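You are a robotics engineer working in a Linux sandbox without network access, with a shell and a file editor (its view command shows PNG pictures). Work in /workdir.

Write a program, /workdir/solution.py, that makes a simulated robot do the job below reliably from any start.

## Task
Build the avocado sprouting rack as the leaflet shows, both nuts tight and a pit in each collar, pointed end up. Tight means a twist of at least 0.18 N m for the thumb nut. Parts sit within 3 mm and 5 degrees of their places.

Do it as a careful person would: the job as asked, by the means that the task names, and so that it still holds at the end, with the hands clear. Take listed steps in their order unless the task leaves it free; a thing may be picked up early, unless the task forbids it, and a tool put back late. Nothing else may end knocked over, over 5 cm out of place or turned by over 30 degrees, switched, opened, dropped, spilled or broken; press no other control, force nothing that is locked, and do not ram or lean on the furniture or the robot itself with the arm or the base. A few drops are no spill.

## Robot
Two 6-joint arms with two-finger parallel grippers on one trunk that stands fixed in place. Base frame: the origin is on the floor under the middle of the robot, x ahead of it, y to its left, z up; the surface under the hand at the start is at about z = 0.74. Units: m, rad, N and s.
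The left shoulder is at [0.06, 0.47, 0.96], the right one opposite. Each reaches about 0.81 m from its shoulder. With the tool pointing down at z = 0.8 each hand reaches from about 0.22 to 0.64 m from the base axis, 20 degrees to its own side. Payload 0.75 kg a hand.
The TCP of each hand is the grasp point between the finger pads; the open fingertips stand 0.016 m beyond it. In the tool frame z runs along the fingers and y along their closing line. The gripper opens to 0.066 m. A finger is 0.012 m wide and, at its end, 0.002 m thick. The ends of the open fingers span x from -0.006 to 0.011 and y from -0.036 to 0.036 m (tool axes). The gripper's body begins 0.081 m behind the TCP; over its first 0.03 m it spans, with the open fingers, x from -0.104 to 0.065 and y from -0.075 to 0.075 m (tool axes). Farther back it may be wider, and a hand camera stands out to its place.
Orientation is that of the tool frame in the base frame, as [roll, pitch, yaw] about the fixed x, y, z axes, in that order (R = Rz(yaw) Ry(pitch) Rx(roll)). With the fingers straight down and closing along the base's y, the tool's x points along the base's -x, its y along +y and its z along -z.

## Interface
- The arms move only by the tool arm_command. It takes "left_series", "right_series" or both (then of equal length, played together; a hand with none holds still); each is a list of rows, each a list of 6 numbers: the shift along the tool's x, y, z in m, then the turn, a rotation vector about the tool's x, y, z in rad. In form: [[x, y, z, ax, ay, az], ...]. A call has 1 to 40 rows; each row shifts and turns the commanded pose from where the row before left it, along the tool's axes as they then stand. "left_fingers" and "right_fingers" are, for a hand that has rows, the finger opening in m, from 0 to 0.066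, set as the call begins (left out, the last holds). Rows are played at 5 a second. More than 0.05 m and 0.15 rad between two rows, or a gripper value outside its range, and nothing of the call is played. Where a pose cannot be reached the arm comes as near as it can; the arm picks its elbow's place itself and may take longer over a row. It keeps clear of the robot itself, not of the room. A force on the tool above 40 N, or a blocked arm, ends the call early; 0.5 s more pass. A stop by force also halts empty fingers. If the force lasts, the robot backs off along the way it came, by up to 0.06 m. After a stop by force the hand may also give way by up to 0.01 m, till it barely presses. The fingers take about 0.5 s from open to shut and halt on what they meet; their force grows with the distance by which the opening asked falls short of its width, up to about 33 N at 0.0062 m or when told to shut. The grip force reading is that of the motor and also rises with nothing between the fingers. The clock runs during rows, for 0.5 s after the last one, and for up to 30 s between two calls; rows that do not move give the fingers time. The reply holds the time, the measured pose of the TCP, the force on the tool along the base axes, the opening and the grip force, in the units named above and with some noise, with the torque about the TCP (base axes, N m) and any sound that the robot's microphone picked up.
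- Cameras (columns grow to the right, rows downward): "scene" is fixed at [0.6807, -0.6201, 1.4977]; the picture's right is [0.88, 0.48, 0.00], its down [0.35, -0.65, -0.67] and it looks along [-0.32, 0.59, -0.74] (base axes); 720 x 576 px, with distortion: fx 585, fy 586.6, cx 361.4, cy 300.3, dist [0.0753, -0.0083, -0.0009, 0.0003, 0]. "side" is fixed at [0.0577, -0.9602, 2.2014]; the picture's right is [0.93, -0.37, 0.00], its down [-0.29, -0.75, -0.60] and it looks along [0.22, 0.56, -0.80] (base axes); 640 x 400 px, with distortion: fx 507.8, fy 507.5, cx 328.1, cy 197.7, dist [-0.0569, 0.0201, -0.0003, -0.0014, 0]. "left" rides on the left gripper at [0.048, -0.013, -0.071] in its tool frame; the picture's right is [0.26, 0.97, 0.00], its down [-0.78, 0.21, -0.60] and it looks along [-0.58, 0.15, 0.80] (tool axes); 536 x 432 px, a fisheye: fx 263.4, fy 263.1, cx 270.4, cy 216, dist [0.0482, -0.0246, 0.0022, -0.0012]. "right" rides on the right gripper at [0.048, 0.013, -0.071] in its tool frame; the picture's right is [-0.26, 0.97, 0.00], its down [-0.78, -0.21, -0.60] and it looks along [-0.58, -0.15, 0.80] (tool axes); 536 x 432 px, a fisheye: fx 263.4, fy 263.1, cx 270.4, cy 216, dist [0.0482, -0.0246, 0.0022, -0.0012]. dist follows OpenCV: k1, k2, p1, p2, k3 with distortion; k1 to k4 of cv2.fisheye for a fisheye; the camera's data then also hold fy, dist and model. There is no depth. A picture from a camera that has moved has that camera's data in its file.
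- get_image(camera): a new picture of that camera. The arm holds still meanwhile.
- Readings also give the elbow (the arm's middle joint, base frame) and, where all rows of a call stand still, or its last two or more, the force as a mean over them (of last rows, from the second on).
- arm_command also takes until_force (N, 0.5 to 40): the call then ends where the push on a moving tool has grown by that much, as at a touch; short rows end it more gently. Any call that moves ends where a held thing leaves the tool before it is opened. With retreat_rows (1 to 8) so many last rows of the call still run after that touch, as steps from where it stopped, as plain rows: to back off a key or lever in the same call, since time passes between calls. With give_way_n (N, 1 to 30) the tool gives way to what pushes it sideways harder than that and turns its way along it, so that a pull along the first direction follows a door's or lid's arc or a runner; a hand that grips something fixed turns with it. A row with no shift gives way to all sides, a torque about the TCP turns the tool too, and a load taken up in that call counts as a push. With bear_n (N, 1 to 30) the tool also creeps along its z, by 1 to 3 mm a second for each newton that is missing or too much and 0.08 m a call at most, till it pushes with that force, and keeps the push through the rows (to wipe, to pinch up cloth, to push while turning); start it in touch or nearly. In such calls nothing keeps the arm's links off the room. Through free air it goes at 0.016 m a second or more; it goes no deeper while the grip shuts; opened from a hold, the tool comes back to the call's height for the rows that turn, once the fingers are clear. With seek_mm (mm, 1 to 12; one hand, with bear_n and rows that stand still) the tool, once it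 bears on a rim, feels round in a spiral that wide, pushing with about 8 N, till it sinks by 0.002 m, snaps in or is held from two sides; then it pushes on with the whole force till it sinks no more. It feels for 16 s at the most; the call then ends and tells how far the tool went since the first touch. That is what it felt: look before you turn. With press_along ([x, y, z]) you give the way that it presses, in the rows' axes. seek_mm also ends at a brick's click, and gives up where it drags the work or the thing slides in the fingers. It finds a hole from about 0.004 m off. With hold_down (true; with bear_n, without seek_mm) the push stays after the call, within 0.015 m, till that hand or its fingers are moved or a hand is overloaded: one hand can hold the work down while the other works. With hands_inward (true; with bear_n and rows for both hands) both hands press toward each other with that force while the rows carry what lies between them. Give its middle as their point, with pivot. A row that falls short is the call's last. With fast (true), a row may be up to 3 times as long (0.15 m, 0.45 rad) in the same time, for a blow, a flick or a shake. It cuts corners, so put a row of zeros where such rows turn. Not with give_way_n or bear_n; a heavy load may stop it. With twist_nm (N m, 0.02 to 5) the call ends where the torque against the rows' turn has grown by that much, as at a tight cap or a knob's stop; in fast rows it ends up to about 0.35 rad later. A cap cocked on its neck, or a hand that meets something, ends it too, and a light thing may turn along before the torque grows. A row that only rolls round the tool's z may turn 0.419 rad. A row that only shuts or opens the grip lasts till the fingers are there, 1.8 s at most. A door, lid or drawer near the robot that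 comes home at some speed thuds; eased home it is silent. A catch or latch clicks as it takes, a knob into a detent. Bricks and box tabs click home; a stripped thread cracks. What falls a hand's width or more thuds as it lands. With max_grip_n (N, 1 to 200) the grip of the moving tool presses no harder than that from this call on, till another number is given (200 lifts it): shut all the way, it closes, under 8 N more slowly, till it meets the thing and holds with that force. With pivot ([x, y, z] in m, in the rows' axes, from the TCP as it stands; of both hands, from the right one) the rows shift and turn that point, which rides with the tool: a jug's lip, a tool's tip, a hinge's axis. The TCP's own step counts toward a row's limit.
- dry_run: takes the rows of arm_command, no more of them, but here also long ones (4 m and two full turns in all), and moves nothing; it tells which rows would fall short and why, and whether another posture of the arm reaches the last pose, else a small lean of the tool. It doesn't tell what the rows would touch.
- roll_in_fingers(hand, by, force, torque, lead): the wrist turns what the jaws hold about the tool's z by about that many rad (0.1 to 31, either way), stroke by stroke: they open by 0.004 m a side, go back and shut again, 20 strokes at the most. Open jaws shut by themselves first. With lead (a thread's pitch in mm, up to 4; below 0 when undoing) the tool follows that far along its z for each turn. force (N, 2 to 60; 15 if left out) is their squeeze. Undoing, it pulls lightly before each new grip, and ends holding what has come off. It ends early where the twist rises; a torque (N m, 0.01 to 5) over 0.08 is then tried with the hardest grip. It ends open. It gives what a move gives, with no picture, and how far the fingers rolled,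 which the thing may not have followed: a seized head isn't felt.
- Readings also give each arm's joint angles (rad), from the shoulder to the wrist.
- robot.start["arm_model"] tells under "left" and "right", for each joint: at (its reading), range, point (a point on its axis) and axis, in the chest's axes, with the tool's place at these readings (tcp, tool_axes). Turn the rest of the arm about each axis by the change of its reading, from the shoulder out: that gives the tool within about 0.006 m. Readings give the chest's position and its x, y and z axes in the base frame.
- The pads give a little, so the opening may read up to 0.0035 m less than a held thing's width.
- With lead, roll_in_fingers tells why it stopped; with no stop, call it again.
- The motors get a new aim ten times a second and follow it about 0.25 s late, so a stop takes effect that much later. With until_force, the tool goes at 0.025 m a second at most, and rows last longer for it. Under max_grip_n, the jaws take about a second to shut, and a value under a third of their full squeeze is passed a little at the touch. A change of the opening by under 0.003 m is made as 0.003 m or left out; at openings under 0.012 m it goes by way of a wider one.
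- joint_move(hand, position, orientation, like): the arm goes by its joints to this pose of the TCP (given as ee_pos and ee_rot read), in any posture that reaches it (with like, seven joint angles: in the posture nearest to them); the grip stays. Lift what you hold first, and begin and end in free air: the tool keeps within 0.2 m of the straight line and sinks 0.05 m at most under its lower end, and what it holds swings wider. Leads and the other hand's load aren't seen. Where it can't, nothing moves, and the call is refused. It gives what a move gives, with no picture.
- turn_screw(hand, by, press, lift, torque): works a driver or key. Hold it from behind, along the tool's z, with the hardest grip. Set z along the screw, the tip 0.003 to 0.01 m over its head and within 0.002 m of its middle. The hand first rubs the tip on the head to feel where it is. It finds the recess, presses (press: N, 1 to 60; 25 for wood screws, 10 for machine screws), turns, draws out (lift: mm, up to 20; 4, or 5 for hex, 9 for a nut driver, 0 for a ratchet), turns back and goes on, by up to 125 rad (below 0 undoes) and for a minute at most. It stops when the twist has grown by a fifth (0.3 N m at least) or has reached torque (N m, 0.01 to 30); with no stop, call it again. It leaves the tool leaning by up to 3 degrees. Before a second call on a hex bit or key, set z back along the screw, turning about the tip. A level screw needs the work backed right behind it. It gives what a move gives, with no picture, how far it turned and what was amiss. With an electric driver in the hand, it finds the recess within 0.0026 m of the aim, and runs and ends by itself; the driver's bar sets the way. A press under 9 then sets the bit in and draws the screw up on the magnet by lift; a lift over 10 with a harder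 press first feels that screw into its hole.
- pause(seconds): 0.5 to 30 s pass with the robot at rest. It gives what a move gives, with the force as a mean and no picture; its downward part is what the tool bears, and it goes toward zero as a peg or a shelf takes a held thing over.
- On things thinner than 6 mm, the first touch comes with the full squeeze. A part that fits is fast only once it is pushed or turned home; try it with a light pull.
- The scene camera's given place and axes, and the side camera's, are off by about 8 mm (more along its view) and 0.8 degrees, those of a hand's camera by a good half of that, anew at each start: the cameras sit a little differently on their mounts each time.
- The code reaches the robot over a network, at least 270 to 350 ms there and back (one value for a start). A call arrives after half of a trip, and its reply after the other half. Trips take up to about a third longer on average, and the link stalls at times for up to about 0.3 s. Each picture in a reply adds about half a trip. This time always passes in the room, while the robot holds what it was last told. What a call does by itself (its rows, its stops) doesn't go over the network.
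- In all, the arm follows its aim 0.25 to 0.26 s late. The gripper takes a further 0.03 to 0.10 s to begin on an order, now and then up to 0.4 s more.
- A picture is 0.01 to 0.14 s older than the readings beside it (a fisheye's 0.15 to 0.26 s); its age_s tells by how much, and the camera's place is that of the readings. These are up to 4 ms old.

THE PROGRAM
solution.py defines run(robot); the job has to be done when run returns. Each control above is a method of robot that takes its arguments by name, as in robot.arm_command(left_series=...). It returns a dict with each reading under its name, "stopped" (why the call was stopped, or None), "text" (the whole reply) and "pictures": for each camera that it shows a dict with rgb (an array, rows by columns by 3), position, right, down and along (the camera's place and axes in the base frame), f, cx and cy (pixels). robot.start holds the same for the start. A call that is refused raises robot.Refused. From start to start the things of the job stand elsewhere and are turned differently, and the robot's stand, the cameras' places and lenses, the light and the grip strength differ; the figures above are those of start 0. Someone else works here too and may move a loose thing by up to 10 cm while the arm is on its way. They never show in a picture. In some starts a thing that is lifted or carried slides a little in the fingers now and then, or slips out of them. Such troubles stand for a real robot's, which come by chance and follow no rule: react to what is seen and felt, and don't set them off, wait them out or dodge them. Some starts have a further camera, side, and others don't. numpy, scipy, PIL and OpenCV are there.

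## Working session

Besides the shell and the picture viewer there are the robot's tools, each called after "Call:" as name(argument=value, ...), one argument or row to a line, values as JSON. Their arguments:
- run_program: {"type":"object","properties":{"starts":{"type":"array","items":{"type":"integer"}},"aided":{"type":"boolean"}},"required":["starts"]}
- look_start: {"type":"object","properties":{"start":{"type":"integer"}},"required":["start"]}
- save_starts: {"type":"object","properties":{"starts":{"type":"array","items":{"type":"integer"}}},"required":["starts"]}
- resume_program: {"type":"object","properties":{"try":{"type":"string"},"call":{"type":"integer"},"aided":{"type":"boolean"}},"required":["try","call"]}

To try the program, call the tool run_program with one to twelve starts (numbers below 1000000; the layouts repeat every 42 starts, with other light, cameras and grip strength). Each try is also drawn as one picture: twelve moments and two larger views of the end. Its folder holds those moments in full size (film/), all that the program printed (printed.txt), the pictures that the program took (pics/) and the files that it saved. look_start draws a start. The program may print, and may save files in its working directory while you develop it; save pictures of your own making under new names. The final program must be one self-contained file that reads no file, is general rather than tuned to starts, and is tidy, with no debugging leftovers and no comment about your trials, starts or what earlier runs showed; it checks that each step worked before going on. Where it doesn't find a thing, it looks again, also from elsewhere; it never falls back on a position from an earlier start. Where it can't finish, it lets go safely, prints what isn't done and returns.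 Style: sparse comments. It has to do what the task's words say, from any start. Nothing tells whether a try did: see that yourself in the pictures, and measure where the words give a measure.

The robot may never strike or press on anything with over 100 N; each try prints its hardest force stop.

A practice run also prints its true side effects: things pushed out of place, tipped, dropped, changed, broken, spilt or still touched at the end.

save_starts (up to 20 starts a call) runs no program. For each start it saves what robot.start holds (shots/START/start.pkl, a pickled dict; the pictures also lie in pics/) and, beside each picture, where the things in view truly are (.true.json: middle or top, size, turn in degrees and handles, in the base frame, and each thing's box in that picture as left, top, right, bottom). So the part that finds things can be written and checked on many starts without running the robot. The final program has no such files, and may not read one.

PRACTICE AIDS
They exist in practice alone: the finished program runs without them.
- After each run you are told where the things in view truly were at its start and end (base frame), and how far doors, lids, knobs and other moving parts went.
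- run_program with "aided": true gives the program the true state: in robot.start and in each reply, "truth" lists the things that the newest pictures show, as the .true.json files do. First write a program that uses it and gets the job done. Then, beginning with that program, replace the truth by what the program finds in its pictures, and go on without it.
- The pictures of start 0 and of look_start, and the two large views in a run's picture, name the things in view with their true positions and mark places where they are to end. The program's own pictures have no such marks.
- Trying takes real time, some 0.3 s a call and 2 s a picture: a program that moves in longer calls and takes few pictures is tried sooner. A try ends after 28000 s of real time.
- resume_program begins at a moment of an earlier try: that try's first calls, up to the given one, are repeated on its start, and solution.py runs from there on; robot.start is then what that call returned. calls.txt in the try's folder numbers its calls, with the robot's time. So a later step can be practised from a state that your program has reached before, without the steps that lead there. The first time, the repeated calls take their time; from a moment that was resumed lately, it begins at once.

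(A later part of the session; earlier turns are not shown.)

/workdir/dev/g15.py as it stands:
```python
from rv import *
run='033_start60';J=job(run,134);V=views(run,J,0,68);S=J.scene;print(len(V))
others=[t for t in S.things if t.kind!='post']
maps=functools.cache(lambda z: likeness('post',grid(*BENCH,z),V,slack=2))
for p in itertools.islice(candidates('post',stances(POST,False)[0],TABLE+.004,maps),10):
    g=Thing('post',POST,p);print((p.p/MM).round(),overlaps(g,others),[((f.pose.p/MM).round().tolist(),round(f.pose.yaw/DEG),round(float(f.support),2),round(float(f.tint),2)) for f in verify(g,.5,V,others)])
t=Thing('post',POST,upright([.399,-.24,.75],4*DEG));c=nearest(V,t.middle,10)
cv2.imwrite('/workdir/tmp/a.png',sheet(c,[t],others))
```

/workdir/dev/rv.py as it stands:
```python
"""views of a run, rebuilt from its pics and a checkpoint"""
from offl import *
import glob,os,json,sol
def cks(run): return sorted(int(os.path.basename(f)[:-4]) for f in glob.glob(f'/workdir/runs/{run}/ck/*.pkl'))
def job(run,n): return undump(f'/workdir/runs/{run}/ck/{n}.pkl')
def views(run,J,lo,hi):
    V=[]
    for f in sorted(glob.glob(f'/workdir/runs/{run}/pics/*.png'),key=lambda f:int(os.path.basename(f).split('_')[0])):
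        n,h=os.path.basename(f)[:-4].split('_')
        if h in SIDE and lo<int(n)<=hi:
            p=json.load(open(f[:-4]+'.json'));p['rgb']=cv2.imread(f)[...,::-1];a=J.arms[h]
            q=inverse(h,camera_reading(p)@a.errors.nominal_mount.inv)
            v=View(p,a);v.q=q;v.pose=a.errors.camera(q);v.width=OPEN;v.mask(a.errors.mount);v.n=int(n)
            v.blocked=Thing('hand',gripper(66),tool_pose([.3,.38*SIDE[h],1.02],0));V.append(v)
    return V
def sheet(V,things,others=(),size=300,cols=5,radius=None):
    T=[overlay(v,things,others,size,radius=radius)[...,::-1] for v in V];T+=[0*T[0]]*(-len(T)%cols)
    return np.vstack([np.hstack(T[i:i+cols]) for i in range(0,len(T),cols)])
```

```bash
cd /workdir; cat src/c_arm.py; cat dev/ed.py dev/brief.sh dev/ov.py dev/pics.py; ls runs | tail -15
```

```text
# ---------------------------------------------------------------- motion

TIP = np.array([3.4, 0, 15.7]) * MM
FRICTION = np.array([3.5, 9.0, 7.0, 1.0, 0.5, 2.5]) * 1e-3
SAG = np.array([0.0, 2.6, 2.6, 8.0, 8.0, 0.0]) * 1e-3


class Arm:
    """One arm, commanded in true poses; what its motors read is mapped through the calibration."""

    def __init__(self, rig, hand):
        self.rig, self.hand = rig, hand
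        self.errors = ArmErrors(hand, rig.last)
        self.order = self.q - self.sag(self.q)
        self.held = self.hold = self.white = None

    def reading(self, name):
        return self.rig.last[f"{self.hand}_{name}"]

    @property
    def q(self):
        a, s = self.reading("joint angles"), SIDE[self.hand]
        rough = np.array([s * a[0], a[1], a[3], s * a[4], a[5], s * a[6]])
        q = inverse(self.hand, tool_reading(self.rig.last, self.hand), rough)
        return rough if q is None else q

    @property
    def pose(self):
        return self.errors.tool(self.q)

    @property
    def width(self):
        return self.reading("grip_width")

    @property
    def holding(self):
        return self.width > 0.4 * self.held.shape.box[1, 1] + 4 * MM

    @property
    def lead(self):
        """How far the motors' aim lies ahead of the joints: taken up by friction, or pressing."""
        return self.order - self.q + self.sag(self.q)

    @property
    def body(self):
        return Thing("hand", gripper(round(self.width / MM)), self.pose)

    @property
    def limbs(self):
        return [self.body, forearm(self.hand, self.q)]

    def bulk(self):
        """Points on the hand and on what it holds, in the tool frame, and the room that each needs."""
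        hand = self.body.shape
        load = self.hold.inv @ self.held.shape.hull if self.held else np.zeros((0, 3))
        return np.vstack([hand.points, load]), np.r_[hand.room, np.zeros(len(load))]

    def sag(self, q):
        return SAG * weight_torque(self.hand, q)

    def joints(self, pose, near=None):
        q = self.errors.joints(pose, self.q if near is None else near)
        if q is None:
            raise NoWay(f"out of the {self.hand} arm's reach")
        return q

    def send(self, orders, fingers=None, **options):
        rows, longest = [], np.array([0.036, 0.125]) * (3 if options.get("fast") else 1)
        for a, b in zip([self.order, *orders], orders):
            for n in itertools.count(1):
                poses = [forward(self.hand, q) for q in np.linspace(a, b, n + 1)]
                steps = np.array([np.r_[s.p, turn_of(s.R)] for s in (c.inv @ d for c, d in zip(poses, poses[1:]))])
                if (norm(steps.reshape(-1, 2, 3)) < longest).all():
                    break
            rows += steps.tolist()
        if fingers is not None:
            options[f"{self.hand}_fingers"] = float(np.clip(fingers, 0, OPEN))
        self.order = orders[-1]
        for first in range(0, len(rows), 40):
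            reply = self.rig.call("arm_command", **{f"{self.hand}_series": rows[first:first + 40]}, **options)
            if reply["stopped"] or "out of reach" in reply["text"]:
                self.order = self.q - self.sag(self.q)
                if not reply["stopped"]:
                    raise NoWay(f"the {self.hand} arm falls short of a pose")
                stop = Twisted if "torque grew" in reply["stopped"] else Slipped if "left the tool" in reply["stopped"] else Failed
                raise stop(f"the {self.hand} arm {reply['stopped']}")

    def follow(self, path, free=True, **options):
        """Runs through joint angles, leading each joint by its friction."""
        q, lead, orders = self.q, np.clip(self.lead, -FRICTION, FRICTION), []
        for ahead in path:
            lead = np.clip(lead + 8 * (ahead - q), -FRICTION, FRICTION)
            q = ahead
            orders.append(q + lead - self.sag(q))
        self.send(orders + orders[-1:], **options)
        if free:
            self.rest()

    def rest(self):
        """In free air no more than friction can hold a joint back."""
        self.order = self.order - self.lead + np.clip(self.lead, -1.3 * FRICTION - 0.003, 1.3 * FRICTION + 0.003)

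    def trace(self, poses, **options):
        self.follow(list(itertools.accumulate(poses, lambda q, pose: self.joints(pose, q), initial=self.q))[1:], **options)

    def move(self, goal, step=0.02, **options):
        start, change = self.pose, goal.minus(self.pose)
        n = 1 + int(max(norm(change[:3]) / step, norm(change[3:]) / (4 * step)))
        self.trace([start.plus(change * i / n) for i in range(1, n + 1)], **options)

    def rise(self, height, step=0.02, **options):
        self.move(within_reach(self.hand, self.pose.shifted(UP * height)), step, **options)

    def settle(self, goal, tolerance, points=TIP[None], tries=8):
        """Creeps up on a pose close by, till points of the tool are level with it within the tolerance."""
        lead = np.clip(self.lead, -FRICTION, FRICTION)
        for _ in range(tries):
            if norm((goal @ points - self.pose @ points) * [1, 1, 0.35]).max() < tolerance:
                break
            error = self.joints(goal) - self.q
            wanted = np.where(abs(error) > 1.5e-3, np.sign(error) * FRICTION, lead)
            self.send([self.order + 0.7 * error + 0.8 * (wanted - lead)] * 2)
            lead = wanted
        say('      settled', _, ((self.pose @ points - goal @ points) / MM).round(1).ravel())  # dev

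    def press(self, force, rolls):
        """Bears straight down with a force, while the wrist rolls through some angles."""
        tool, points, axes = chain(self.hand, self.q)
        torque = np.cross(tool @ TIP - points, axes) @ UP * force
        order = self.q - self.sag(self.q) + SAG * torque + FRICTION * np.tanh(torque / 0.3)
        self.send([order + roll * np.eye(6)[5] for roll in rolls])

    def relax(self):
        """Stops pressing, without moving."""
        self.send([self.q - self.sag(self.q) + np.clip(self.lead, -FRICTION, FRICTION) * 0.3] * 2)

    def fingers(self, width, rows=3, **options):
        self.send([self.order] * rows, fingers=width, **options)


class Rig:
    """The robot and its latest readings."""

    def __init__(self, robot):
        self.robot, self.last = robot, robot.start
        self.arms = {hand: Arm(self, hand) for hand in SIDE}

    def call(self, name, **arguments):
        try:
            reply = getattr(self.robot, name)(**arguments)
        except self.robot.Refused as refusal:
            raise Failed(f"{name} was refused: {refusal}") from None
        if "left_ee_pos" in reply:
            self.last = reply
            for arm in self.arms.values():
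                if arm.held:
                    arm.held.pose = arm.pose @ arm.hold.inv
        return reply

    def picture(self, camera):
        return self.call("get_image", camera=camera)["pictures"][camera]


def sub(p,old,new,n=1):
    s=open(p).read();assert s.count(old)>=1,(p,old);assert n!=1 or s.count(old)==1,(p,old,s.count(old));open(p,'w').write(s.replace(old,new))
def between(p,a,b,new):
    s=open(p).read();i=s.index(a);j=s.index(b,i) if b else len(s);open(p,'w').write(s[:i]+new+s[j:])
#!/bin/bash
# brief.sh run [from] [to]
awk -v a=${2:-0} -v b=${3:-99999} '/--- checkpoint/{on=($3>=a && $3<b)} on' /workdir/runs/$1*/out.txt | grep -v "settled\|route\|align\|^  File\|^    [~^]\|shut" | cut -c1-${W:-190}
"""ov.py run n1 n2 ... -> tmp/a.png"""
import sys,glob,cv2,numpy as np
d=glob.glob(f'/workdir/runs/{sys.argv[1]}*')[0];T=[]
for n in sys.argv[2:]:
    im=cv2.imread(f'{d}/ov/{n}.jpg')
    for k in range(im.shape[1]//400): t=im[:,400*k:400*k+400].copy();cv2.putText(t,n,(4,18),0,.6,(0,255,255),2);T.append(t)
c=min(4,len(T));T+=[0*T[0]]*(-len(T)%c)
cv2.imwrite('/workdir/tmp/a.png',np.vstack([np.hstack(T[i:i+c]) for i in range(0,len(T),c)]))
"""pics.py run n... : whole pictures of the fits -> tmp/a.png"""
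from z2 import *
T=[]
for n in sys.argv[2:]:
    roots,before,W,things=loadfit(sys.argv[1],int(n))
    for v in W[:2]:
        im=(255*(v.rgb/255)**.7).astype(np.uint8)[30:390,60:480,::-1].copy();cv2.putText(im,n+v.hand[0],(4,18),0,.6,(0,255,255),2);T.append(im)
c=min(3,len(T));T+=[0*T[0]]*(-len(T)%c)
cv2.imwrite('/workdir/tmp/a.png',np.vstack([np.hstack(T[i:i+c]) for i in range(0,len(T),c)]))
032_start6
032_start8
032_start9
033_start42
033_start43
033_start45
033_start48
033_start49
033_start53
033_start55
033_start56
033_start57
033_start59
033_start60
033_start61
```

```bash
cd /workdir/dev; python3 g15.py 2>&1 | cut -c1-220; cat g14.py; cat offl.py; cat g16.py
```

```text
24
[ 608. -590.  744.] False [([598.0, -583.0, 745.0], -1, 0.36, 0.65), ([610.0, -601.0, 745.0], 60, 0.37, 0.69), ([599.0, -578.0, 746.0], -35, 0.35, 0.61)]
[ 403. -320.  744.] False [([404.0, -320.0, 750.0], 4, 0.61, 0.9), ([405.0, -320.0, 750.0], 5, 0.61, 0.9), ([405.0, -320.0, 750.0], 4, 0.61, 0.9)]
[ 618. -608.  744.] False [([609.0, -612.0, 748.0], 14, 0.35, 0.49), ([622.0, -616.0, 748.0], 30, 0.4, 0.64), ([617.0, -592.0, 746.0], -37, 0.33, 0.63)]
[ 558. -610.  744.] False [([557.0, -616.0, 740.0], 1, 0.34, 0.51), ([543.0, -613.0, 744.0], 35, 0.43, 0.51), ([563.0, -614.0, 743.0], -46, 0.34, 0.53)]
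[ 515. -580.  744.] False [([523.0, -579.0, 747.0], 56, 0.38, 0.51), ([520.0, -580.0, 742.0], 88, 0.33, 0.51), ([511.0, -579.0, 747.0], 34, 0.33, 0.45)]
[ 393. -243.  744.] False [([399.0, -241.0, 749.0], 4, 0.68, 0.79), ([399.0, -240.0, 749.0], 4, 0.66, 0.79), ([399.0, -241.0, 750.0], -9, 0.42, 0.8)]
[230. -30. 744.] False [([229.0, -35.0, 742.0], -2, 0.24, 0.36), ([246.0, -22.0, 748.0], 27, 0.19, 0.11), ([230.0, -12.0, 741.0], -16, 0.24, 0.34)]
[ 533. -593.  744.] False [([539.0, -588.0, 750.0], 45, 0.38, 0.53), ([523.0, -579.0, 747.0], 84, 0.35, 0.5), ([529.0, -608.0, 743.0], 16, 0.36, 0.39)]
[ 490. -353.  744.] False [([489.0, -350.0, 743.0], 3, 0.3, 0.49), ([496.0, -341.0, 744.0], 39, 0.28, 0.47), ([492.0, -354.0, 744.0], -46, 0.26, 0.5)]
[508. 350. 744.] True [([506.0, 349.0, 749.0], 50, 0.25, 0.34), ([508.0, 353.0, 745.0], 79, 0.26, 0.29), ([508.0, 354.0, 743.0], 16, 0.25, 0.32)]
from offl import *
import glob,os
for r in sorted(sum((glob.glob(f'/workdir/runs/{r}_*') for r in sys.argv[1:]),[])):
    ck=sorted(int(os.path.basename(f)[:-4]) for f in glob.glob(r+'/ck/*.pkl'))
    J=undump(f'{r}/ck/{ck[1]}.pkl');S=J.scene
    print(r.split('/')[-1],ck[1],'holder' if S.of('holder') else 'NOHOLDER',' '.join(f'{k[:2]}'+','.join(f'{t.merit:.2f}' for t in sorted(S.of(k),key=lambda t:t.merit)[:2]) for k in PARTS),[(t.pose.p/MM).round().tolist() for t in S.of('post')] if not S.of('holder') else '')
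from sol import *
import pickle,time,sys
from util import mont,dots
np.set_printoptions(precision=2,suppress=True,linewidth=180)
def load(run):
    log=pickle.load(open(f'/workdir/runs/{run}/log.pkl','rb'))
    class R_: start=log[0][2]
    rig=Rig(R_);V=[]
    for n,k,r in log:
        if 'left_ee_pos' in r: rig.last=r
        if n=='get_image' and k['camera'] in SIDE: V.append(View(r['pictures'][k['camera']],rig.arms[k['camera']]))
    return rig,V,log[0][2].get('truth')
def crude_masks(V):
    for h in SIDE:
        W=[v for v in V if v.hand==h and v.width>.064]
        m=(np.percentile([v.rgb.max(2) for v in W[:16]],85,axis=0)>60).astype(np.uint8)
        for v in W: v.free=cv2.erode(m,np.ones((5,5),np.uint8))
def calibrated(run):
    rig,V,truth=load(run)
    S=[v for h in SIDE for v in [v for v in V if v.hand==h and v.width>.064][:16]]
    c=Calibration(S,{h:a.errors for h,a in rig.arms.items()})
    for v in V:
        if v not in S: v.pose=rig.arms[v.hand].errors.camera(v.q);v.mask(rig.arms[v.hand].errors.mount)
    return rig,V,truth,c
def unview(d):
    v=View.__new__(View);v.__dict__.update(d);v.pose=Pose(*d['pose']);v.rgb=np.float32(v.rgb);v.blocked=Thing('hand',gripper(66),Pose([0,0,5]));return v
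import re,glob,sys,collections,numpy as np
G=collections.defaultdict(list);B=collections.defaultdict(list)
for f in sorted(sum((glob.glob(f'/workdir/runs/{r}_*/out.txt') for r in sys.argv[1:]),[])):
    k=None
    for l in open(f):
        if l.startswith('pick'): k=l.split()[1];k='collar' if k in('red','blue','white','yellow') else k;fits=[];lean=int(l.split()[-1])>20
        elif k and (m:=re.search(r'fit#\d+ \w+ ([\d.]+)/(\d+)/([\d.]+)',l)): fits.append((float(m[1]),float(m[3])))
        elif k and l.startswith('  deliver') and fits: G[k,lean].append(max(fits));k=None
        elif k and l.startswith('TROUBLE'):
            if 'not where' in l and fits: B[k].append(max(fits))
            k=None
for k in sorted(G): print(k,len(G[k]),np.percentile(G[k],[0,2,10,50],axis=0).T.round(2).tolist())
for k in B: print('bad',k,sorted(b[0] for b in B[k]))
```

```bash
cd /workdir; ls runs/033_start60 runs/033_start60/film | head -40; cat dev/hooks.py
```

```text
runs/033_start60:
calls.log
calls.txt
ck
film
film.png
out.txt
ov
pics
printed.txt
servo.log
solution.py

runs/033_start60/film:
00_0s.png
01_67s.png
02_122s.png
03_302s.png
04_511s.png
05_839s.png
06_1174s.png
07_1465s.png
08_1820s.png
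09_2495s.png
10_3080s.png
11_3562s.png
import pickle,os,time,sys,traceback
np.set_printoptions(precision=4,suppress=True,linewidth=200)
class DEV: out=None;robot=None;n=0;t0=time.time();last=None;truths=[]
def say(*a):
    if DEV.out: print(*a,file=DEV.out,flush=True)
class Recorder:
    def __init__(s,robot,n=0):
        s._r=robot; s.start=robot.start; s.Refused=robot.Refused; s.n=n; s.f=open('calls.log','w')
    def __getattr__(s,n):
        def f(**k):
            r=getattr(s._r,n)(**k); s.n+=1
            if n=='get_image' and r.get('truth'): DEV.truths=(DEV.truths+[r['truth']])[-4:]
            if n!='get_image': print(s.n,n,{a:(len(b) if 'series' in a else b) for a,b in k.items()},'|',' '.join(l for l in r['text'].split('\n') if not l.startswith(('chest','left_elbow','right_elbow')) and 'allow a turn' not in l),file=s.f,flush=True)
            extra=[l for l in r['text'].split('\n') if n!='get_image' and not l.startswith(('chest','left_','right_','t:','stops so far')) and 'allow a turn' not in l]
            if r.get('stopped') or extra: say(f'   [#{s.n} {n}]',r.get('stopped'),extra)
            return r
        return f
def _names(): return {k:v for k,v in globals().items() if isinstance(v,Shape) or (isinstance(v,type) and v.__module__==Pose.__module__)}
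class _P(pickle.Pickler):
    def persistent_id(s,o):
        if isinstance(o,Recorder): return 'robot'
        if isinstance(o,Gripper): return 'gripper'
        if isinstance(o,(Shape,type)):
            for k,v in _names().items():
                if v is o: return k
class _U(pickle.Unpickler):
    def persistent_load(s,k): return DEV.robot if k=='robot' else gripper(66) if k=='gripper' else globals().get(k,Job)
def dump(o,path):
    with open(path,'wb') as f:_P(f).dump(o)
def undump(path): return _U(open(path,'rb')).load()
def checkpoint(job):
    if not DEV.robot: return
    os.makedirs('ck',exist_ok=True);dump(job,f'ck/{DEV.robot.n}.pkl');say(f'--- checkpoint {DEV.robot.n} t={job.rig.last["t"]} real={time.time()-DEV.t0:.0f}')
def overlay(v,things,others,size=400,gamma=.7,centre=None,radius=None):
    t=things[-1];c=t.middle if centre is None else centre;r=radius or norm(t.shape.box[1]-t.shape.box[0])/2+.008
    uv=v.project(c+r*np.r_[np.eye(3),-np.eye(3)])
    lo=np.maximum(uv.min(0),0);hi=np.minimum(uv.max(0),[536,432]);c=(lo+hi)/2;s=size/max((hi-lo).max(),20)
    A=np.float32([[s,0,size/2-s*c[0]],[0,s,size/2-s*c[1]]])
    im=cv2.warpAffine((255*(v.rgb/255)**gamma).astype(np.uint8),A,(size,size),flags=cv2.INTER_CUBIC)
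    for t in things:
        o=t.outline(v,others)
        if len(o[0])==0: continue
        e=t.edges(v,o,3);off,st=e.nearest()
        for p,g in zip((e.at-c)*s+size/2,st*np.exp(-off**2)): cv2.circle(im,(int(round(p[0])),int(round(p[1]))),1,(0,255,0) if g>.4 else (255,0,60),-1)
    return im
def show(roots,before,views,things):
    if not DEV.robot: return
    n=DEV.robot.n;os.makedirs('ov',exist_ok=True)
    r=lambda v:' '.join(f'{x:.1f}' for x in v)
    say(f'      fit#{n}',' | '.join(f'{t.kind} {t.support:.2f}/{t.seen}/{t.tint:.2f} [{r((t.middle-before[t]@t.shape.box.mean(0))/MM)}] [{r(t.pose.minus(before[t])[3:]/DEG)}]' for t in roots))
    cv2.imwrite(f'ov/{n}.jpg',np.hstack([overlay(v,list(roots),things) for v in views[:4]])[...,::-1])
    W=[copy.copy(v) for v in views]
    for v in W: v.rgb=v.rgb.astype(np.uint8)
    dump((roots,before,W,things),f'ov/{n}.pkl')
_send=Arm.send
def _logged(s,orders,*a,**k):
    q0,o0=s.q,s.order;r=_send(s,orders,*a,**k)
    if DEV.robot:
        with open('servo.log','a') as f: print(DEV.robot.n,int(s.hand=='left'),len(orders),int(s.held is not None),sys._getframe(1).f_code.co_name,*(f'{x:.5f}' for x in np.r_[q0,o0,orders[max(len(orders)-4,0)],s.order,s.q]),file=f)
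    return r
Arm.send=_logged
WORD={'base':'base','rail':'rail','post':'post','nut':'nut','vase':'vase','pit':'avocado','red':'red','blue':'blue','white':'white','yellow':'yellow'}
def true_of(thing):
    for T in DEV.truths[::-1]:
        T=T['things'] if isinstance(T,dict) else T
        c=[t for t in T if WORD[thing.kind] in t['name'] and norm(np.array(t['centre'])-thing.middle)<.03]
        if c: return min(c,key=lambda t:norm(np.array(t['centre'])-thing.middle))
def report(label,thing,stop):
    rel=stop.pose.inv@thing.pose;off=(stop.pose.inv@thing.middle-thing.shape.box.mean(0))/MM;t=true_of(thing);more=''
    if t:
        more=f"true tilt {t['tilt']} z {t['centre'][2]}"
        for s in stop.supports:
            u=true_of(s)
            if u and s.shape in (VASE,COLLAR): more+=f" off {np.round(1e3*(np.array(t['centre'])-u['centre'])[:2])} its tilt {u['tilt']}"
    say(label,thing.kind,'off',off.round(1),f'lean {rel.lean/DEG:.1f}',(rel.R[:2,2]/DEG).round(1),'holds' if not stop.supports or stop.holds(thing) else 'ASKEW',more)
def verdict(job):
    T={}
    for c in ('left','right','scene'):
        r=job.rig.call('get_image',camera=c).get('truth') or []
        for t in (r['things'] if isinstance(r,dict) else r): T[t['name'],tuple(np.round(t['centre'],2))]=t
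    T=list(T.values());B=[t for t in T if 'base' in t['name']];R=[t for t in T if 'rail' in t['name']]
    if not B: return
    b=upright(B[0]['centre'],B[0]['yaw']*DEG);rows=[]
    for t in sorted(T,key=lambda t:(t['name'].split()[-1],-t['centre'][1])):
        p=(b.inv@np.array(t['centre']))/MM;x=min([*SLOTS,*SOCKETS,0],key=lambda x:abs(x-p[0]))
        rows.append(f"{t['name'].split()[-1][:3]}{x}:{p[0]-x:.0f},{p[1]:.0f},z{t['centre'][2]*1e3:.0f},t{t['tilt']}")
    say('VERDICT',' '.join(rows))
def begin(robot):
    DEV.out=open('out.txt','w');DEV.t0=time.time()
    if robot.start['t']>0:
        tr,n=open('/workdir/dev/resume.txt').read().split();DEV.robot=Recorder(robot,int(n));job=undump(f'/workdir/runs/{tr}/ck/{n}.pkl');job.rig.last={**job.rig.last,**robot.start};job.troubles=0
    else: DEV.robot=Recorder(robot);job=Job(DEV.robot)
    return job
```

View /workdir/runs/033_start60/film/00_0s.png

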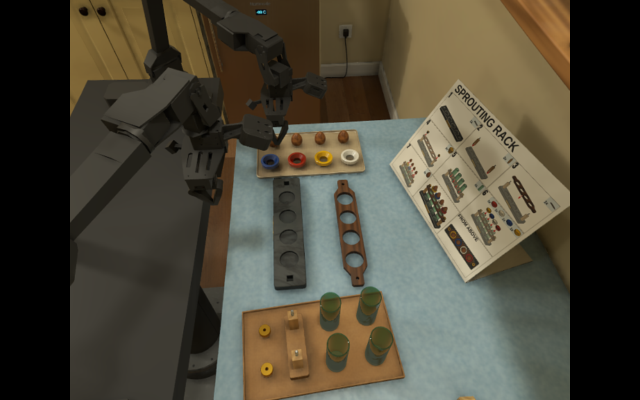

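View /workdir/runs/033_start45/film.png

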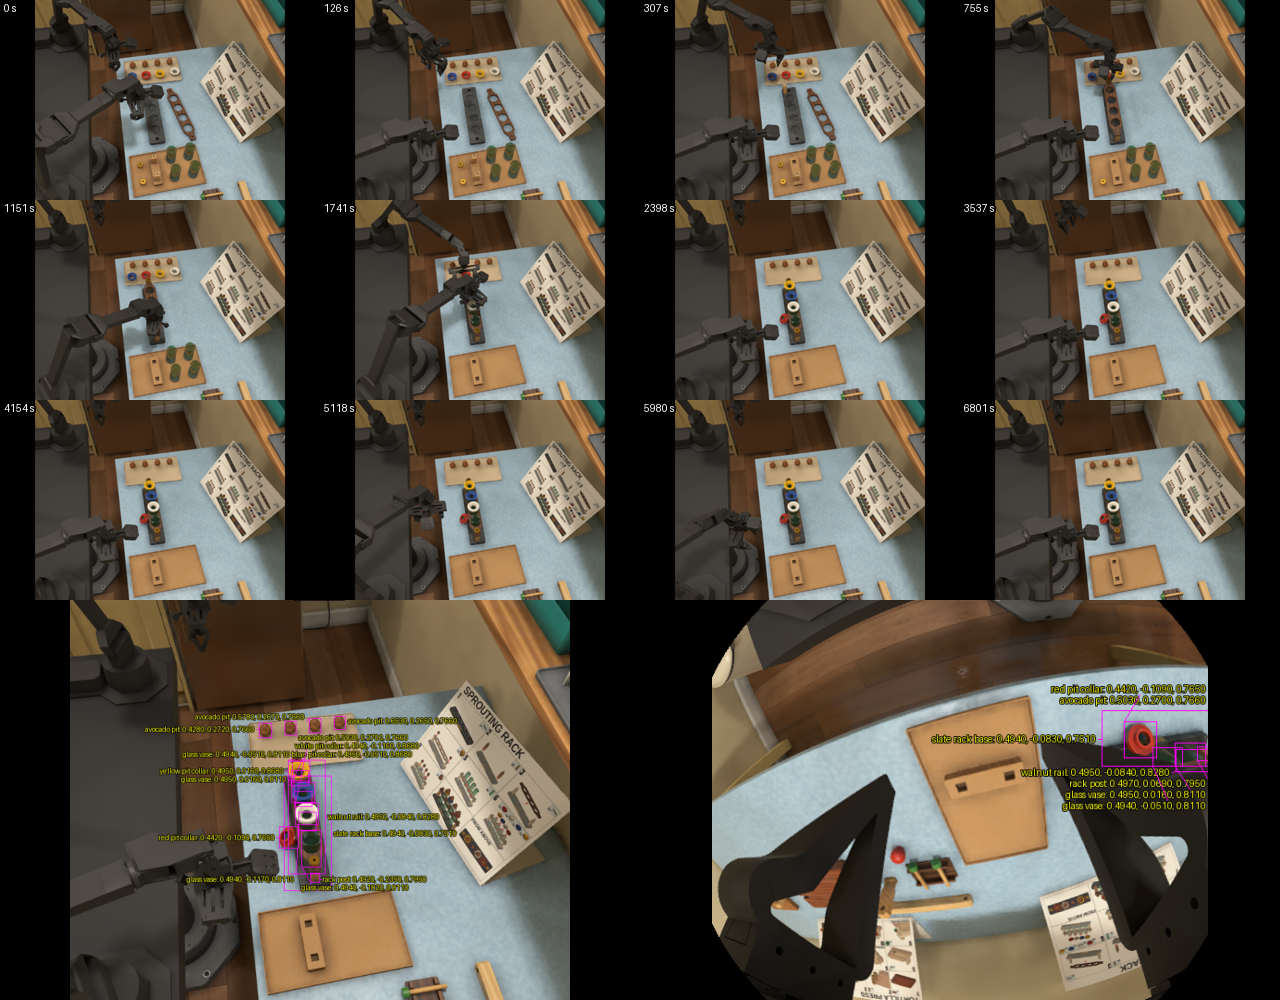

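```bash
cd /workdir/dev; python3 g14.py 031 032 033 2>&1 | cut -c1-200; python3 g16.py 031 032 033; grep -h "found" ../runs/03[123]_*/out.txt | awk '{print $2,$(NF>0?0:0)}' | cut -c1-130 | sort | awk '{$1="";print}' | head -90
```

```text
031_start0 68 holder ba0.92 ra1.07 ye0.92 bl0.94 wh0.91 re0.94 pi1.08,1.11 va0.81,0.81 po0.72,0.77 nu0.89,0.89 
031_start1 68 holder ba0.89 ra1.08 ye0.91 bl0.97 wh0.79 re0.93 pi1.03,1.05 va0.85,0.87 po0.82,0.87 nu0.91,0.95 
031_start11 68 holder ba0.90 ra1.08 ye0.91 bl0.95 wh0.93 re0.92 pi1.08,1.09 va0.80,0.82 po0.77,0.80 nu0.87,0.90 
031_start12 68 holder ba0.90 ra1.09 ye0.94 bl0.94 wh0.93 re0.94 pi1.07,1.10 va0.83,0.84 po0.83,0.88 nu0.90,0.92 
031_start15 68 holder ba0.91 ra1.10 ye0.93 bl0.93 wh0.96 re0.93 pi1.07,1.07 va0.84,0.85 po0.86,0.89 nu0.91,0.92 
031_start17 68 holder ba0.88 ra1.06 ye0.86 bl0.90 wh0.80 re0.87 pi1.04,1.05 va0.84,0.84 po0.80,0.82 nu0.89,0.91 
031_start19 68 holder ba0.86 ra1.09 ye0.94 bl0.95 wh0.90 re0.95 pi1.07,1.09 va0.81,0.83 po0.81,0.82 nu0.91,0.91 
031_start2 68 holder ba0.89 ra1.09 ye0.93 bl0.94 wh0.94 re0.92 pi1.08,1.10 va0.83,0.83 po0.81,0.83 nu0.91,0.93 
031_start3 68 holder ba0.90 ra1.10 ye0.93 bl0.93 wh0.96 re0.93 pi1.08,1.09 va0.82,0.84 po0.81,0.82 nu0.87,0.91 
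031_start4 68 holder ba0.89 ra1.09 ye0.92 bl0.92 wh0.90 re0.92 pi1.03,1.05 va0.85,0.86 po0.81,0.84 nu0.93,0.98 
031_start7 68 holder ba0.91 ra1.08 ye0.91 bl0.93 wh0.92 re0.91 pi1.04,1.06 va0.85,0.87 po0.81,0.83 nu0.93,0.94 
031_start8 68 holder ba0.88 ra1.09 ye0.91 bl0.92 wh0.91 re0.90 pi1.06,1.07 va0.84,0.84 po0.83,0.84 nu0.90,0.91 
032_start10 68 holder ba0.91 ra1.07 ye0.90 bl0.97 wh0.87 re0.95 pi1.06,1.11 va0.79,0.81 po0.72,0.78 nu0.89,0.90 
032_start12 68 holder ba0.90 ra1.09 ye0.94 bl0.94 wh0.94 re0.94 pi1.08,1.09 va0.83,0.84 po0.83,0.88 nu0.90,0.91 
032_start13 68 holder ba0.94 ra1.09 ye0.97 bl0.97 wh0.96 re0.97 pi1.09,1.10 va0.86,0.86 po0.80,0.82 nu0.92,0.94 
032_start14 68 holder ba0.91 ra1.10 ye0.92 bl0.94 wh0.94 re0.93 pi1.07,1.09 va0.84,0.86 po0.81,0.82 nu0.90,0.93 
032_start16 68 holder ba0.86 ra1.06 ye0.90 bl0.93 wh0.91 re0.92 pi1.01,1.02 va0.79,0.80 po0.76,0.81 nu0.84,0.89 
032_start18 68 holder ba0.89 ra1.06 ye0.88 bl0.92 wh0.88 re0.92 pi1.09,1.10 va0.81,0.83 po0.74,0.83 nu0.91,0.93 
032_start2 68 holder ba0.90 ra1.09 ye0.91 bl0.94 wh0.94 re0.90 pi1.09,1.10 va0.81,0.84 po0.80,0.84 nu0.91,0.93 
032_start4 68 holder ba0.89 ra1.09 ye0.93 bl0.92 wh0.90 re0.92 pi1.02,1.05 va0.85,0.85 po0.81,0.84 nu0.92,0.97 
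032_start5 68 holder ba0.88 ra1.05 ye0.93 bl0.95 wh0.96 re0.96 pi1.07,1.08 va0.79,0.81 po0.75,0.80 nu0.90,0.90 
032_start6 68 holder ba0.88 ra1.06 ye0.94 bl0.95 wh0.96 re0.94 pi1.00,1.03 va0.82,0.84 po0.82,0.83 nu0.90,0.91 
032_start8 68 holder ba0.88 ra1.09 ye0.89 bl0.92 wh0.91 re0.91 pi1.06,1.07 va0.84,0.84 po0.84,0.84 nu0.90,0.92 
032_start9 68 holder ba0.89 ra1.06 ye0.87 bl0.90 wh0.85 re0.89 pi1.00,1.03 va0.85,0.87 po0.79,0.84 nu0.92,0.95 
033_start42 68 holder ba0.88 ra1.07 ye0.91 bl0.91 wh0.91 re0.91 pi0.99,1.03 va0.82,0.83 po0.76,0.79 nu0.90,0.93 
033_start43 68 holder ba0.90 ra1.08 ye0.88 bl0.93 wh0.87 re0.92 pi1.04,1.04 va0.84,0.86 po0.76,0.83 nu0.89,0.93 
033_start45 68 holder ba0.90 ra1.09 ye0.90 bl0.92 wh0.90 re0.92 pi1.09,1.11 va0.81,0.81 po0.77,0.80 nu0.87,0.87 
033_start48 68 holder ba0.89 ra1.06 ye0.92 bl0.94 wh0.93 re0.94 pi1.06,1.10 va0.81,0.83 po0.80,0.82 nu0.91,0.92 
033_start49 68 holder ba0.88 ra1.05 ye0.89 bl0.93 wh0.93 re0.92 pi1.04,1.06 va0.77,0.81 po0.75,0.77 nu0.86,0.87 
033_start53 68 holder ba0.93 ra1.10 ye0.94 bl0.96 wh0.96 re0.94 pi1.10,1.11 va0.83,0.85 po0.80,0.81 nu0.90,0.93 
033_start55 68 holder ba0.87 ra1.07 ye0.89 bl0.93 wh0.87 re0.93 pi1.00,1.02 va0.84,0.86 po0.81,0.81 nu0.89,0.92 
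033_start56 68 holder ba0.91 ra1.10 ye0.91 bl0.94 wh0.91 re0.92 pi1.07,1.10 va0.83,0.84 po0.81,0.84 nu0.92,0.92 
033_start57 68 holder ba0.90 ra1.08 ye0.90 bl0.91 wh0.93 re0.91 pi1.05,1.08 va0.80,0.84 po0.82,0.84 nu0.85,0.89 
033_start59 68 holder ba0.91 ra1.08 ye0.94 bl0.96 wh0.92 re0.93 pi1.02,1.04 va0.83,0.86 po0.82,0.84 nu0.90,0.90 
033_start60 134 NOHOLDER ba0.93 ra1.08 ye0.92 bl0.94 wh0.95 re0.96 pi1.09,1.10 va0.85,0.86 po0.59,0.80 nu0.94,0.95 [[404.0, -319.0, 750.0], [525.0, -580.0, 745.0]]
033_start61 68 holder ba0.84 ra1.06 ye0.90 bl0.91 wh0.89 re0.90 pi1.01,1.03 va0.77,0.79 po0.75,0.79 nu0.86,0.87 
('collar', False) 175 [[0.5, 0.51, 0.54, 0.63], [0.61, 0.63, 0.82, 0.91]]
('collar', True) 3 [[0.54, 0.54, 0.55, 0.6], [0.93, 0.93, 0.93, 0.94]]
('nut', False) 86 [[0.53, 0.56, 0.62, 0.69], [0.14, 0.2, 0.24, 0.73]]
('pit', False) 414 [[0.39, 0.58, 0.68, 0.8], [0.6, 0.73, 0.84, 0.91]]
('pit', True) 34 [[0.55, 0.56, 0.63, 0.78], [0.75, 0.76, 0.85, 0.9]]
('post', False) 103 [[0.54, 0.55, 0.57, 0.64], [0.07, 0.12, 0.23, 0.85]]
('post', True) 3 [[0.69, 0.69, 0.69, 0.7], [0.31, 0.32, 0.37, 0.59]]
('rail', False) 35 [[0.55, 0.69, 0.77, 0.84], [0.54, 0.56, 0.67, 0.82]]
('vase', False) 142 [[0.53, 0.55, 0.6, 0.64], [0.23, 0.48, 0.71, 0.77]]
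('vase', True) 1 [[0.81, 0.81, 0.81, 0.81], [0.78, 0.78, 0.78, 0.78]]
bad collar [0.05, 0.06, 0.07, 0.11, 0.14, 0.25, 0.27, 0.28, 0.3, 0.31, 0.32]
bad nut [0.04, 0.07, 0.09, 0.17]
bad rail [0.06, 0.17]
bad post [0.3, 0.3, 0.31, 0.31, 0.32, 0.32, 0.32, 0.32, 0.33, 0.33, 0.35, 0.38, 0.39, 0.39, 0.4, 0.45, 0.48, 0.5, 0.54]
bad pit [0.05, 0.16, 0.78, 0.85, 0.93]
 found base [ 500. -127. 739.] 1 0.68 0.89 [np.float64(0.86), np.float64(0.85), np.float64(0.65), np.float64(0.64), np.flo
 found base [392. 12. 737.] 0 0.7 0.93 [0.87, 0.87, 0.72]
 found base [393. 12. 736.] 1 0.72 0.93 [0.9, 0.89, 0.75, 0.71, 0.51]
 found base [393. 26. 740.] 0 0.71 0.93 [0.89, 0.89, 0.73, 0.58, 0.56]
 found base [393. 26. 741.] 1 0.73 0.92 [0.91, 0.9, 0.63, 0.63, 0.46]
 found base [393. 26. 741.] 1 0.74 0.91 [0.92, 0.91, 0.63, 0.63, 0.46]
 found base [393. 26. 741.] 1 0.74 0.92 [0.92, 0.91, 0.64, 0.62, 0.47]
 found base [393. 27. 741.] 1 0.73 0.91 [0.91, 0.9, 0.64, 0.63, 0.46]
 found base [393. 27. 741.] 1 0.74 0.91 [0.92, 0.89, 0.65, 0.63, 0.45]
 found base [394. 26. 740.] 0 0.75 0.95 [0.93, 0.93, 0.71, 0.55, 0.54]
 found base [394. 26. 740.] 0 0.75 0.95 [0.93, 0.93, 0.72, 0.54, 0.54]
 found base [394. 26. 740.] 0 0.75 0.95 [0.93, 0.93, 0.72, 0.54, 0.54]
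 found base [394. 26. 740.] 0 0.75 0.95 [0.93, 0.93, 0.72, 0.55, 0.54]
 found base [394. 26. 740.] 0 0.75 0.95 [0.93, 0.93, 0.72, 0.58, 0.54]
 found base [394. 26. 740.] 1 0.75 0.9 [0.92, 0.9, 0.64, 0.64, 0.47]
 found base [394. 26. 740.] 1 0.75 0.9 [0.92, 0.92, 0.64, 0.61, 0.44]
 found base [394. 26. 740.] 1 0.75 0.9 [0.93, 0.92, 0.65, 0.64, 0.46]
 found base [394. 26. 740.] 1 0.76 0.88 [0.94, 0.93, 0.61, 0.53]
 found base [394. 26. 740.] 1 0.77 0.88 [0.95, 0.61, 0.53]
 found base [394. 27. 739.] 1 0.75 0.81 [0.93, 0.93, 0.61, 0.44]
 found base [394. 28. 739.] 2 0.74 0.84 [0.92, 0.92, 0.53, 0.45, 0.43]
 found base [394. 28. 740.] 2 0.75 0.85 [0.93, 0.92, 0.62, 0.54, 0.42]
 found base [395. 28. 739.] 2 0.74 0.84 [0.92, 0.91, 0.54, 0.45, 0.43]
 found base [395. 28. 739.] 2 0.74 0.85 [0.92, 0.91, 0.54, 0.45, 0.42]
 found base [395. 28. 739.] 2 0.74 0.85 [0.92, 0.91, 0.54, 0.45, 0.43]
 found base [395. 28. 739.] 2 0.74 0.85 [0.92, 0.92, 0.54, 0.45, 0.44]
 found base [395. 29. 737.] 1 0.77 0.81 [0.95, 0.66, 0.44]
 found base [400. -17. 739.] 0 0.68 0.94 [0.86, 0.85, 0.67, 0.49, 0.49]
 found base [444. -31. 743.] 0 0.7 0.94 [np.float64(0.88), np.float64(0.88), np.float64(0.71), np.float64(0.53), np.float64
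 found base [460. -81. 738.] 0 0.69 0.89 [0.87, 0.87, 0.72, 0.55, 0.5]
 found base [495. -80. 737.] 1 0.67 0.93 [0.85, 0.85, 0.69, 0.53, 0.5]
 found base [508. -24. 745.] 0 0.74 0.93 [np.float64(0.92), np.float64(0.92), np.float64(0.75), np.float64(0.56), np.float6
 found base [551. -95. 738.] 0 0.69 0.85 [0.87, 0.87, 0.69, 0.67, 0.45]
 found base [552. -96. 738.] 0 0.72 0.94 [0.9, 0.9, 0.71, 0.52, 0.52]
 found blue [321. 230. 744.] 1 0.76 0.85 [0.94, 0.94, 0.94, 0.59, 0.52, 0.48]
 found blue [327. 300. 743.] 1 0.79 0.92 [np.float64(0.95), np.float64(0.95), np.float64(0.95), np.float64(0.61), np.float6
 found blue [406. 169. 744.] 1 0.79 0.89 [0.96, 0.95, 0.95, 0.61, 0.6, 0.52]
 found blue [407. 190. 743.] 1 0.74 0.91 [0.91, 0.91, 0.91, 0.58, 0.58, 0.49]
 found blue [424. 131. 758.] 179 0.66 0.84 [np.float64(0.81), np.float64(0.65), np.float64(0.62), np.float64(0.51), np.floa
 found blue [427. 125. 758.] 179 0.68 0.85 [np.float64(0.85), np.float64(0.85), np.float64(0.85), np.float64(0.69), np.floa
 found nut [ 336. -373. 739.] 5 0.76 0.57 [0.93, 0.91, 0.75, 0.62, 0.61, 0.57]
 found nut [ 351. -222. 743.] 1 0.73 0.72 [np.float64(0.89), np.float64(0.68), np.float64(0.6), np.float64(0.59), np.float6
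 found nut [ 369. -329. 741.] 1 0.78 0.51 [0.93, 0.92, 0.92, 0.61, 0.6, 0.58]
 found nut [ 381. -305. 740.] 0 0.8 0.78 [np.float64(0.94), np.float64(0.92), np.float64(0.6), np.float64(0.59), np.float64
 found nut [ 406. -222. 742.] 1 0.7 0.92 [np.float64(0.85), np.float64(0.6), np.float64(0.6), np.float64(0.56), np.float64(
 found nut [ 420. -377. 742.] 0 0.73 0.72 [np.float64(0.85), np.float64(0.84), np.float64(0.56), np.float64(0.55), np.float
 found nut [389. 75. 742.] 2 0.76 0.82 [0.94, 0.93, 0.69, 0.64, 0.63, 0.55]
 found nut [507. 112. 842.] 8 0.67 0.77 [np.float64(0.84), np.float64(0.51), np.float64(0.42), np.float64(0.41), np.float64(
 found nut [528. 227. 740.] 1 0.68 0.45 [np.float64(0.71), np.float64(0.55), np.float64(0.52), np.float64(0.51), np.float64(
 found pit [ 309. -156. 762.] 98 0.9 0.81 [np.float64(1.02), np.float64(0.65), np.float64(0.6), np.float64(0.58), np.float6
 found pit [ 312. -144. 760.] 95 0.92 0.82 [np.float64(1.09), np.float64(1.09), np.float64(1.07), np.float64(0.7), np.float
 found pit [ 379. -192. 760.] 100 0.86 0.82 [np.float64(0.94), np.float64(0.78), np.float64(0.76), np.float64(0.71), np.flo
 found pit [ 390. -118. 873.] 51 0.7 0.79 [np.float64(0.88), np.float64(0.85), np.float64(0.82), np.float64(0.78), np.float
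 found pit [ 401. -108. 873.] 52 0.77 0.84 [np.float64(0.95), np.float64(0.91), np.float64(0.87), np.float64(0.79), np.floa
 found pit [ 464. -164. 878.] 53 0.74 0.84 [np.float64(0.92), np.float64(0.9), np.float64(0.88), np.float64(0.86), np.float
 found pit [ 504. -229. 868.] 15 0.77 0.83 [np.float64(0.95), np.float64(0.21)]
 found pit [305. -30. 759.] 96 0.84 0.8 [np.float64(1.02), np.float64(1.02), np.float64(0.7), np.float64(0.64), np.float64(0
 found pit [311. -10. 740.] 3 0.88 0.83 [np.float64(1.06), np.float64(1.05), np.float64(1.05), np.float64(0.8), np.float64(0
 found pit [320. -47. 763.] 98 0.91 0.82 [np.float64(1.07), np.float64(1.05), np.float64(0.73), np.float64(0.7), np.float64(
 found pit [321. -32. 739.] 1 0.93 0.83 [np.float64(1.11), np.float64(1.09), np.float64(0.75), np.float64(0.74), np.float64(
 found pit [325. -35. 760.] 93 0.84 0.86 [np.float64(1.0), np.float64(1.0), np.float64(0.78), np.float64(0.78), np.float64(0
 found pit [389. 42. 871.] 30 0.72 0.85 [np.float64(0.9), np.float64(0.88), np.float64(0.88), np.float64(0.82), np.float64(
 found pit [396. -12. 871.] 30 0.69 0.88 [np.float64(0.87), np.float64(0.87), np.float64(0.86), np.float64(0.85), np.float64
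 found pit [408. 60. 869.] 28 0.74 0.83 [np.float64(0.92), np.float64(0.91), np.float64(0.88), np.float64(0.88), np.float64
 found pit [416. -66. 875.] 56 0.64 0.8 [np.float64(0.82), np.float64(0.8), np.float64(0.77), np.float64(0.73), np.float64(0
 found pit [418. 25. 875.] 53 0.78 0.81 [np.float64(0.96), np.float64(0.94), np.float64(0.94), np.float64(0.94), np.float64
 found pit [418. 196. 745.] 0 0.82 0.87 [np.float64(0.95), np.float64(0.94), np.float64(0.79), np.float64(0.77), np.float64(
 found pit [419. -1. 876.] 55 0.76 0.83 [np.float64(0.94), np.float64(0.93), np.float64(0.93), np.float64(0.93), np.float64
 found pit [436. 2. 868.] 29 0.76 0.82 [np.float64(0.94), np.float64(0.94), np.float64(0.86), np.float64(0.86), np.float64
 found pit [442. 58. 870.] 41 0.69 0.78 [np.float64(0.87), np.float64(0.86), np.float64(0.85), np.float64(0.79), np.float64
 found pit [456. 232. 765.] 97 0.89 0.82 [1.05, 1.04, 0.95, 0.91, 0.72, 0.65]
 found pit [464. -35. 872.] 11 0.73 0.84 [np.float64(0.9)]
 found pit [476. 264. 744.] 1 0.9 0.91 [1.07, 1.07, 1.06, 0.85, 0.76, 0.76]
 found pit [482. 184. 878.] 62 0.72 0.87 [np.float64(0.9), np.float64(0.82), np.float64(0.81), np.float64(0.77), np.float64(
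 found pit [492. 22. 876.] 58 0.74 0.8 [np.float64(0.92), np.float64(0.91), np.float64(0.91), np.float64(0.91), np.float64(
 found pit [492. 60. 867.] 30 0.74 0.76 [np.float64(0.92)]
 found pit [493. -32. 874.] 54 0.73 0.72 [np.float64(0.9), np.float64(0.9), np.float64(0.9), np.float64(0.84), np.float64(0.
 found pit [495. -22. 874.] 51 0.72 0.84 [np.float64(0.9), np.float64(0.89), np.float64(0.88), np.float64(0.81), np.float64(
 found pit [496. 58. 871.] 50 0.71 0.82 [np.float64(0.88), np.float64(0.54)]
 found pit [499. 270. 744.] 4 0.91 0.85 [1.09, 1.09, 1.09, 0.88, 0.8, 0.77]
 found pit [501. -44. 866.] 16 0.79 0.88 [np.float64(0.96)]
 found pit [501. 294. 762.] 95 0.84 0.84 [0.94, 0.92, 0.88, 0.68, 0.66, 0.62]
 found pit [503. 270. 743.] 3 0.92 0.72 [1.1, 1.1, 1.09, 0.78, 0.78, 0.75]
 found pit [506. -85. 871.] 32 0.74 0.83 [0.92, 0.92, 0.92, 0.91, 0.9, 0.9]
 found pit [508. -84. 872.] 51 0.86 0.81 [np.float64(1.04), np.float64(1.03), np.float64(1.03), np.float64(0.9), np.float64(
 found pit [648. 271. 744.] 0 0.91 0.89 [1.09, 1.09, 1.08, 0.85, 0.79, 0.78]
 found post [ 399. -241. 749.] 0 0.68 0.8 [0.66, 0.66, 0.65, 0.65, 0.64, 0.62]
 found post [ 446. -162. 740.] 0 0.69 0.32 [0.78, 0.78, 0.78, 0.77, 0.76, 0.66]
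 found post [ 476. -232. 747.] 0 0.76 0.79 [0.94, 0.94, 0.94, 0.93, 0.93, 0.93]
 found post [ 537. -500. 761.] 95 0.47 0.58 [0.64, 0.64, 0.62, 0.62, 0.61, 0.58]
```

```bash
cd /workdir; dev/brief.sh 033_start59 | grep -n "checkpoint\|DROP\|found\|lost\|TROUBLE\|^pick" | sed -n '20,75p' | cut -c1-150
```

```text
92:--- checkpoint 273 t=651.1 real=884
136:--- checkpoint 349 t=856.7 real=1165
137:pick nut by right cost 0.1 tilt 0 heading 29 lean 0
147:--- checkpoint 379 t=921.3 real=1234
193:--- checkpoint 470 t=1140.9 real=1540
194:pick vase by right cost 4.2 tilt 0 heading 36 lean 0
202:--- checkpoint 492 t=1184.3 real=1576
203:pick vase by left cost 0.1 tilt 0 heading -53 lean 0
217:--- checkpoint 525 t=1256.1 real=1665
218:pick vase by right cost 2.3 tilt 35 heading -12 lean 0
221:DROP vase [516. -19. 875.]
222:TROUBLE dropped on purpose: left the tool
223:   lost vase [518. -15. 743.] 0.67 193 0.77
227:   found vase [536. -15. 764.] 90 0.79 0.89 [0.93, 0.92, 0.9, 0.81, 0.8, 0.8]
228:--- checkpoint 551 t=1326.3 real=1724
229:pick vase by right cost 2.4 tilt 35 heading 58 lean 0
245:--- checkpoint 591 t=1422.0 real=1847
246:pick vase by right cost 1.1 tilt 25 heading 15 lean 0
270:--- checkpoint 641 t=1522.9 real=2013
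271:TROUBLE no hand can bring a vase to its place
281:--- checkpoint 653 t=1577.2 real=2068
282:TROUBLE no hand can bring a vase to its place
290:--- checkpoint 665 t=1639.5 real=2122
291:TROUBLE no hand can bring a vase to its place
301:--- checkpoint 677 t=1699.2 real=2177
302:TROUBLE no hand can bring a vase to its place
312:--- checkpoint 689 t=1761.8 real=2236
313:TROUBLE no hand can bring a vase to its place
321:--- checkpoint 701 t=1825.0 real=2292
322:TROUBLE no hand can bring a vase to its place
332:--- checkpoint 713 t=1887.3 real=2351
333:TROUBLE no hand can bring a vase to its place
343:--- checkpoint 725 t=1950.3 real=2410
344:TROUBLE no hand can bring a vase to its place
352:--- checkpoint 737 t=2014.3 real=2465
353:TROUBLE no hand can bring a vase to its place
363:--- checkpoint 749 t=2075.7 real=2528
364:TROUBLE no hand can bring a vase to its place
374:--- checkpoint 761 t=2137.8 real=2591
375:TROUBLE no hand can bring a vase to its place
383:--- checkpoint 773 t=2203.1 real=2649
384:TROUBLE no hand can bring a vase to its place
394:--- checkpoint 785 t=2267.7 real=2719
395:TROUBLE no hand can bring a vase to its place
405:--- checkpoint 797 t=2331.6 real=2778
406:TROUBLE no hand can bring a vase to its place
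414:--- checkpoint 809 t=2398.1 real=2844
415:TROUBLE no hand can bring a vase to its place
425:--- checkpoint 821 t=2459.8 real=2896
426:TROUBLE no hand can bring a vase to its place
436:--- checkpoint 833 t=2520.9 real=2955
437:TROUBLE no hand can bring a vase to its place
445:--- checkpoint 845 t=2582.5 real=3009
446:TROUBLE no hand can bring a vase to its place
456:--- checkpoint 857 t=2646.6 real=3072
457:TROUBLE no hand can bring a vase to its place
```

```bash
cd /workdir; dev/brief.sh 033_start45 900 1300 | grep "checkpoint\|DROP\|found\|lost\|TROUBLE\|^pick" | head -30 | cut -c1-150; cat src/a_geom.py | sed -n 1,187p | grep -n "^def \|^class \|^[A-Z_]* =\|    def " 
```

```text
--- checkpoint 913 t=2092.7 real=2724
TROUBLE a red collar is missing
   found red [ 446. -106.  762.] 177 0.39 0.78 [0.56, 0.54, 0.52, 0.51, 0.51, 0.5]
--- checkpoint 982 t=2363.0 real=2994
pick red by right cost 21.3 tilt 135 heading -3 lean 177
TROUBLE the red collar is not where it should be
   lost red [ 446. -106.  762.] 0.3 185 0.76
--- checkpoint 1056 t=2675.1 real=3300
TROUBLE a red collar is missing
--- checkpoint 1128 t=2977.2 real=3593
TROUBLE a red collar is missing
   found red [ 446. -106.  761.] 178 0.39 0.75 [0.57, 0.57, 0.52, 0.52, 0.51, 0.5]
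--- checkpoint 1197 t=3257.1 real=3848
pick red by right cost 19.8 tilt 140 heading 178 lean 178
TROUBLE the red collar is not where it should be
   lost red [ 446. -106.  761.] 0.28 195 0.9
--- checkpoint 1271 t=3561.7 real=4091
TROUBLE a red collar is missing
14:MM = 1e-3
15:DEG = np.pi / 180
16:TABLE = 0.74
17:UP = np.array([0.0, 0.0, 1.0])
18:SIDE = {"right": 1, "left": -1}
19:OTHER = {"right": "left", "left": "right"}
20:OPEN = 0.066
23:class Failed(Exception):
27:class NoWay(Failed):
31:class Twisted(Failed):
35:class Slipped(Failed):
39:class Missing(Failed):
42:    def __init__(self, thing):
49:def norm(v):
53:def unit(v):
57:def turn(v):
61:def turn_of(R):
65:def rot_y(a):
70:def rot_z(a):
75:def wrap(a, period=2 * np.pi):
79:class Pose:
80:    def __init__(self, p=(0, 0, 0), R=np.eye(3)):
83:    def __matmul__(self, other):
89:    def inv(self):
93:    def yaw(self):
97:    def lean(self):
100:    def shifted(self, d):
103:    def plus(self, x):
106:    def minus(self, other):
109:    def change_from(self, other):
113:def upright(p, yaw=0.0):
117:def spun(pose, angle, about):
121:def tool_pose(p, heading, tilt=0.0):
128:UPPER_ARM = np.array([0.06, 0.0, 0.3])
129:FOREARM = 0.3
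130:HAND = 0.1997
131:Q_LOW = np.array([-2.9, -1.6, 0.4, -1.9, 0.16, -2.85])
132:Q_HIGH = np.array([2.9, 1.18, 2.9, 1.9, 2.0, 2.85])
135:def shoulder(hand):
139:def chain(hand, q):
153:def forward(hand, q):
157:def inverse(hand, pose, near=None):
177:def weight_torque(hand, q):
```

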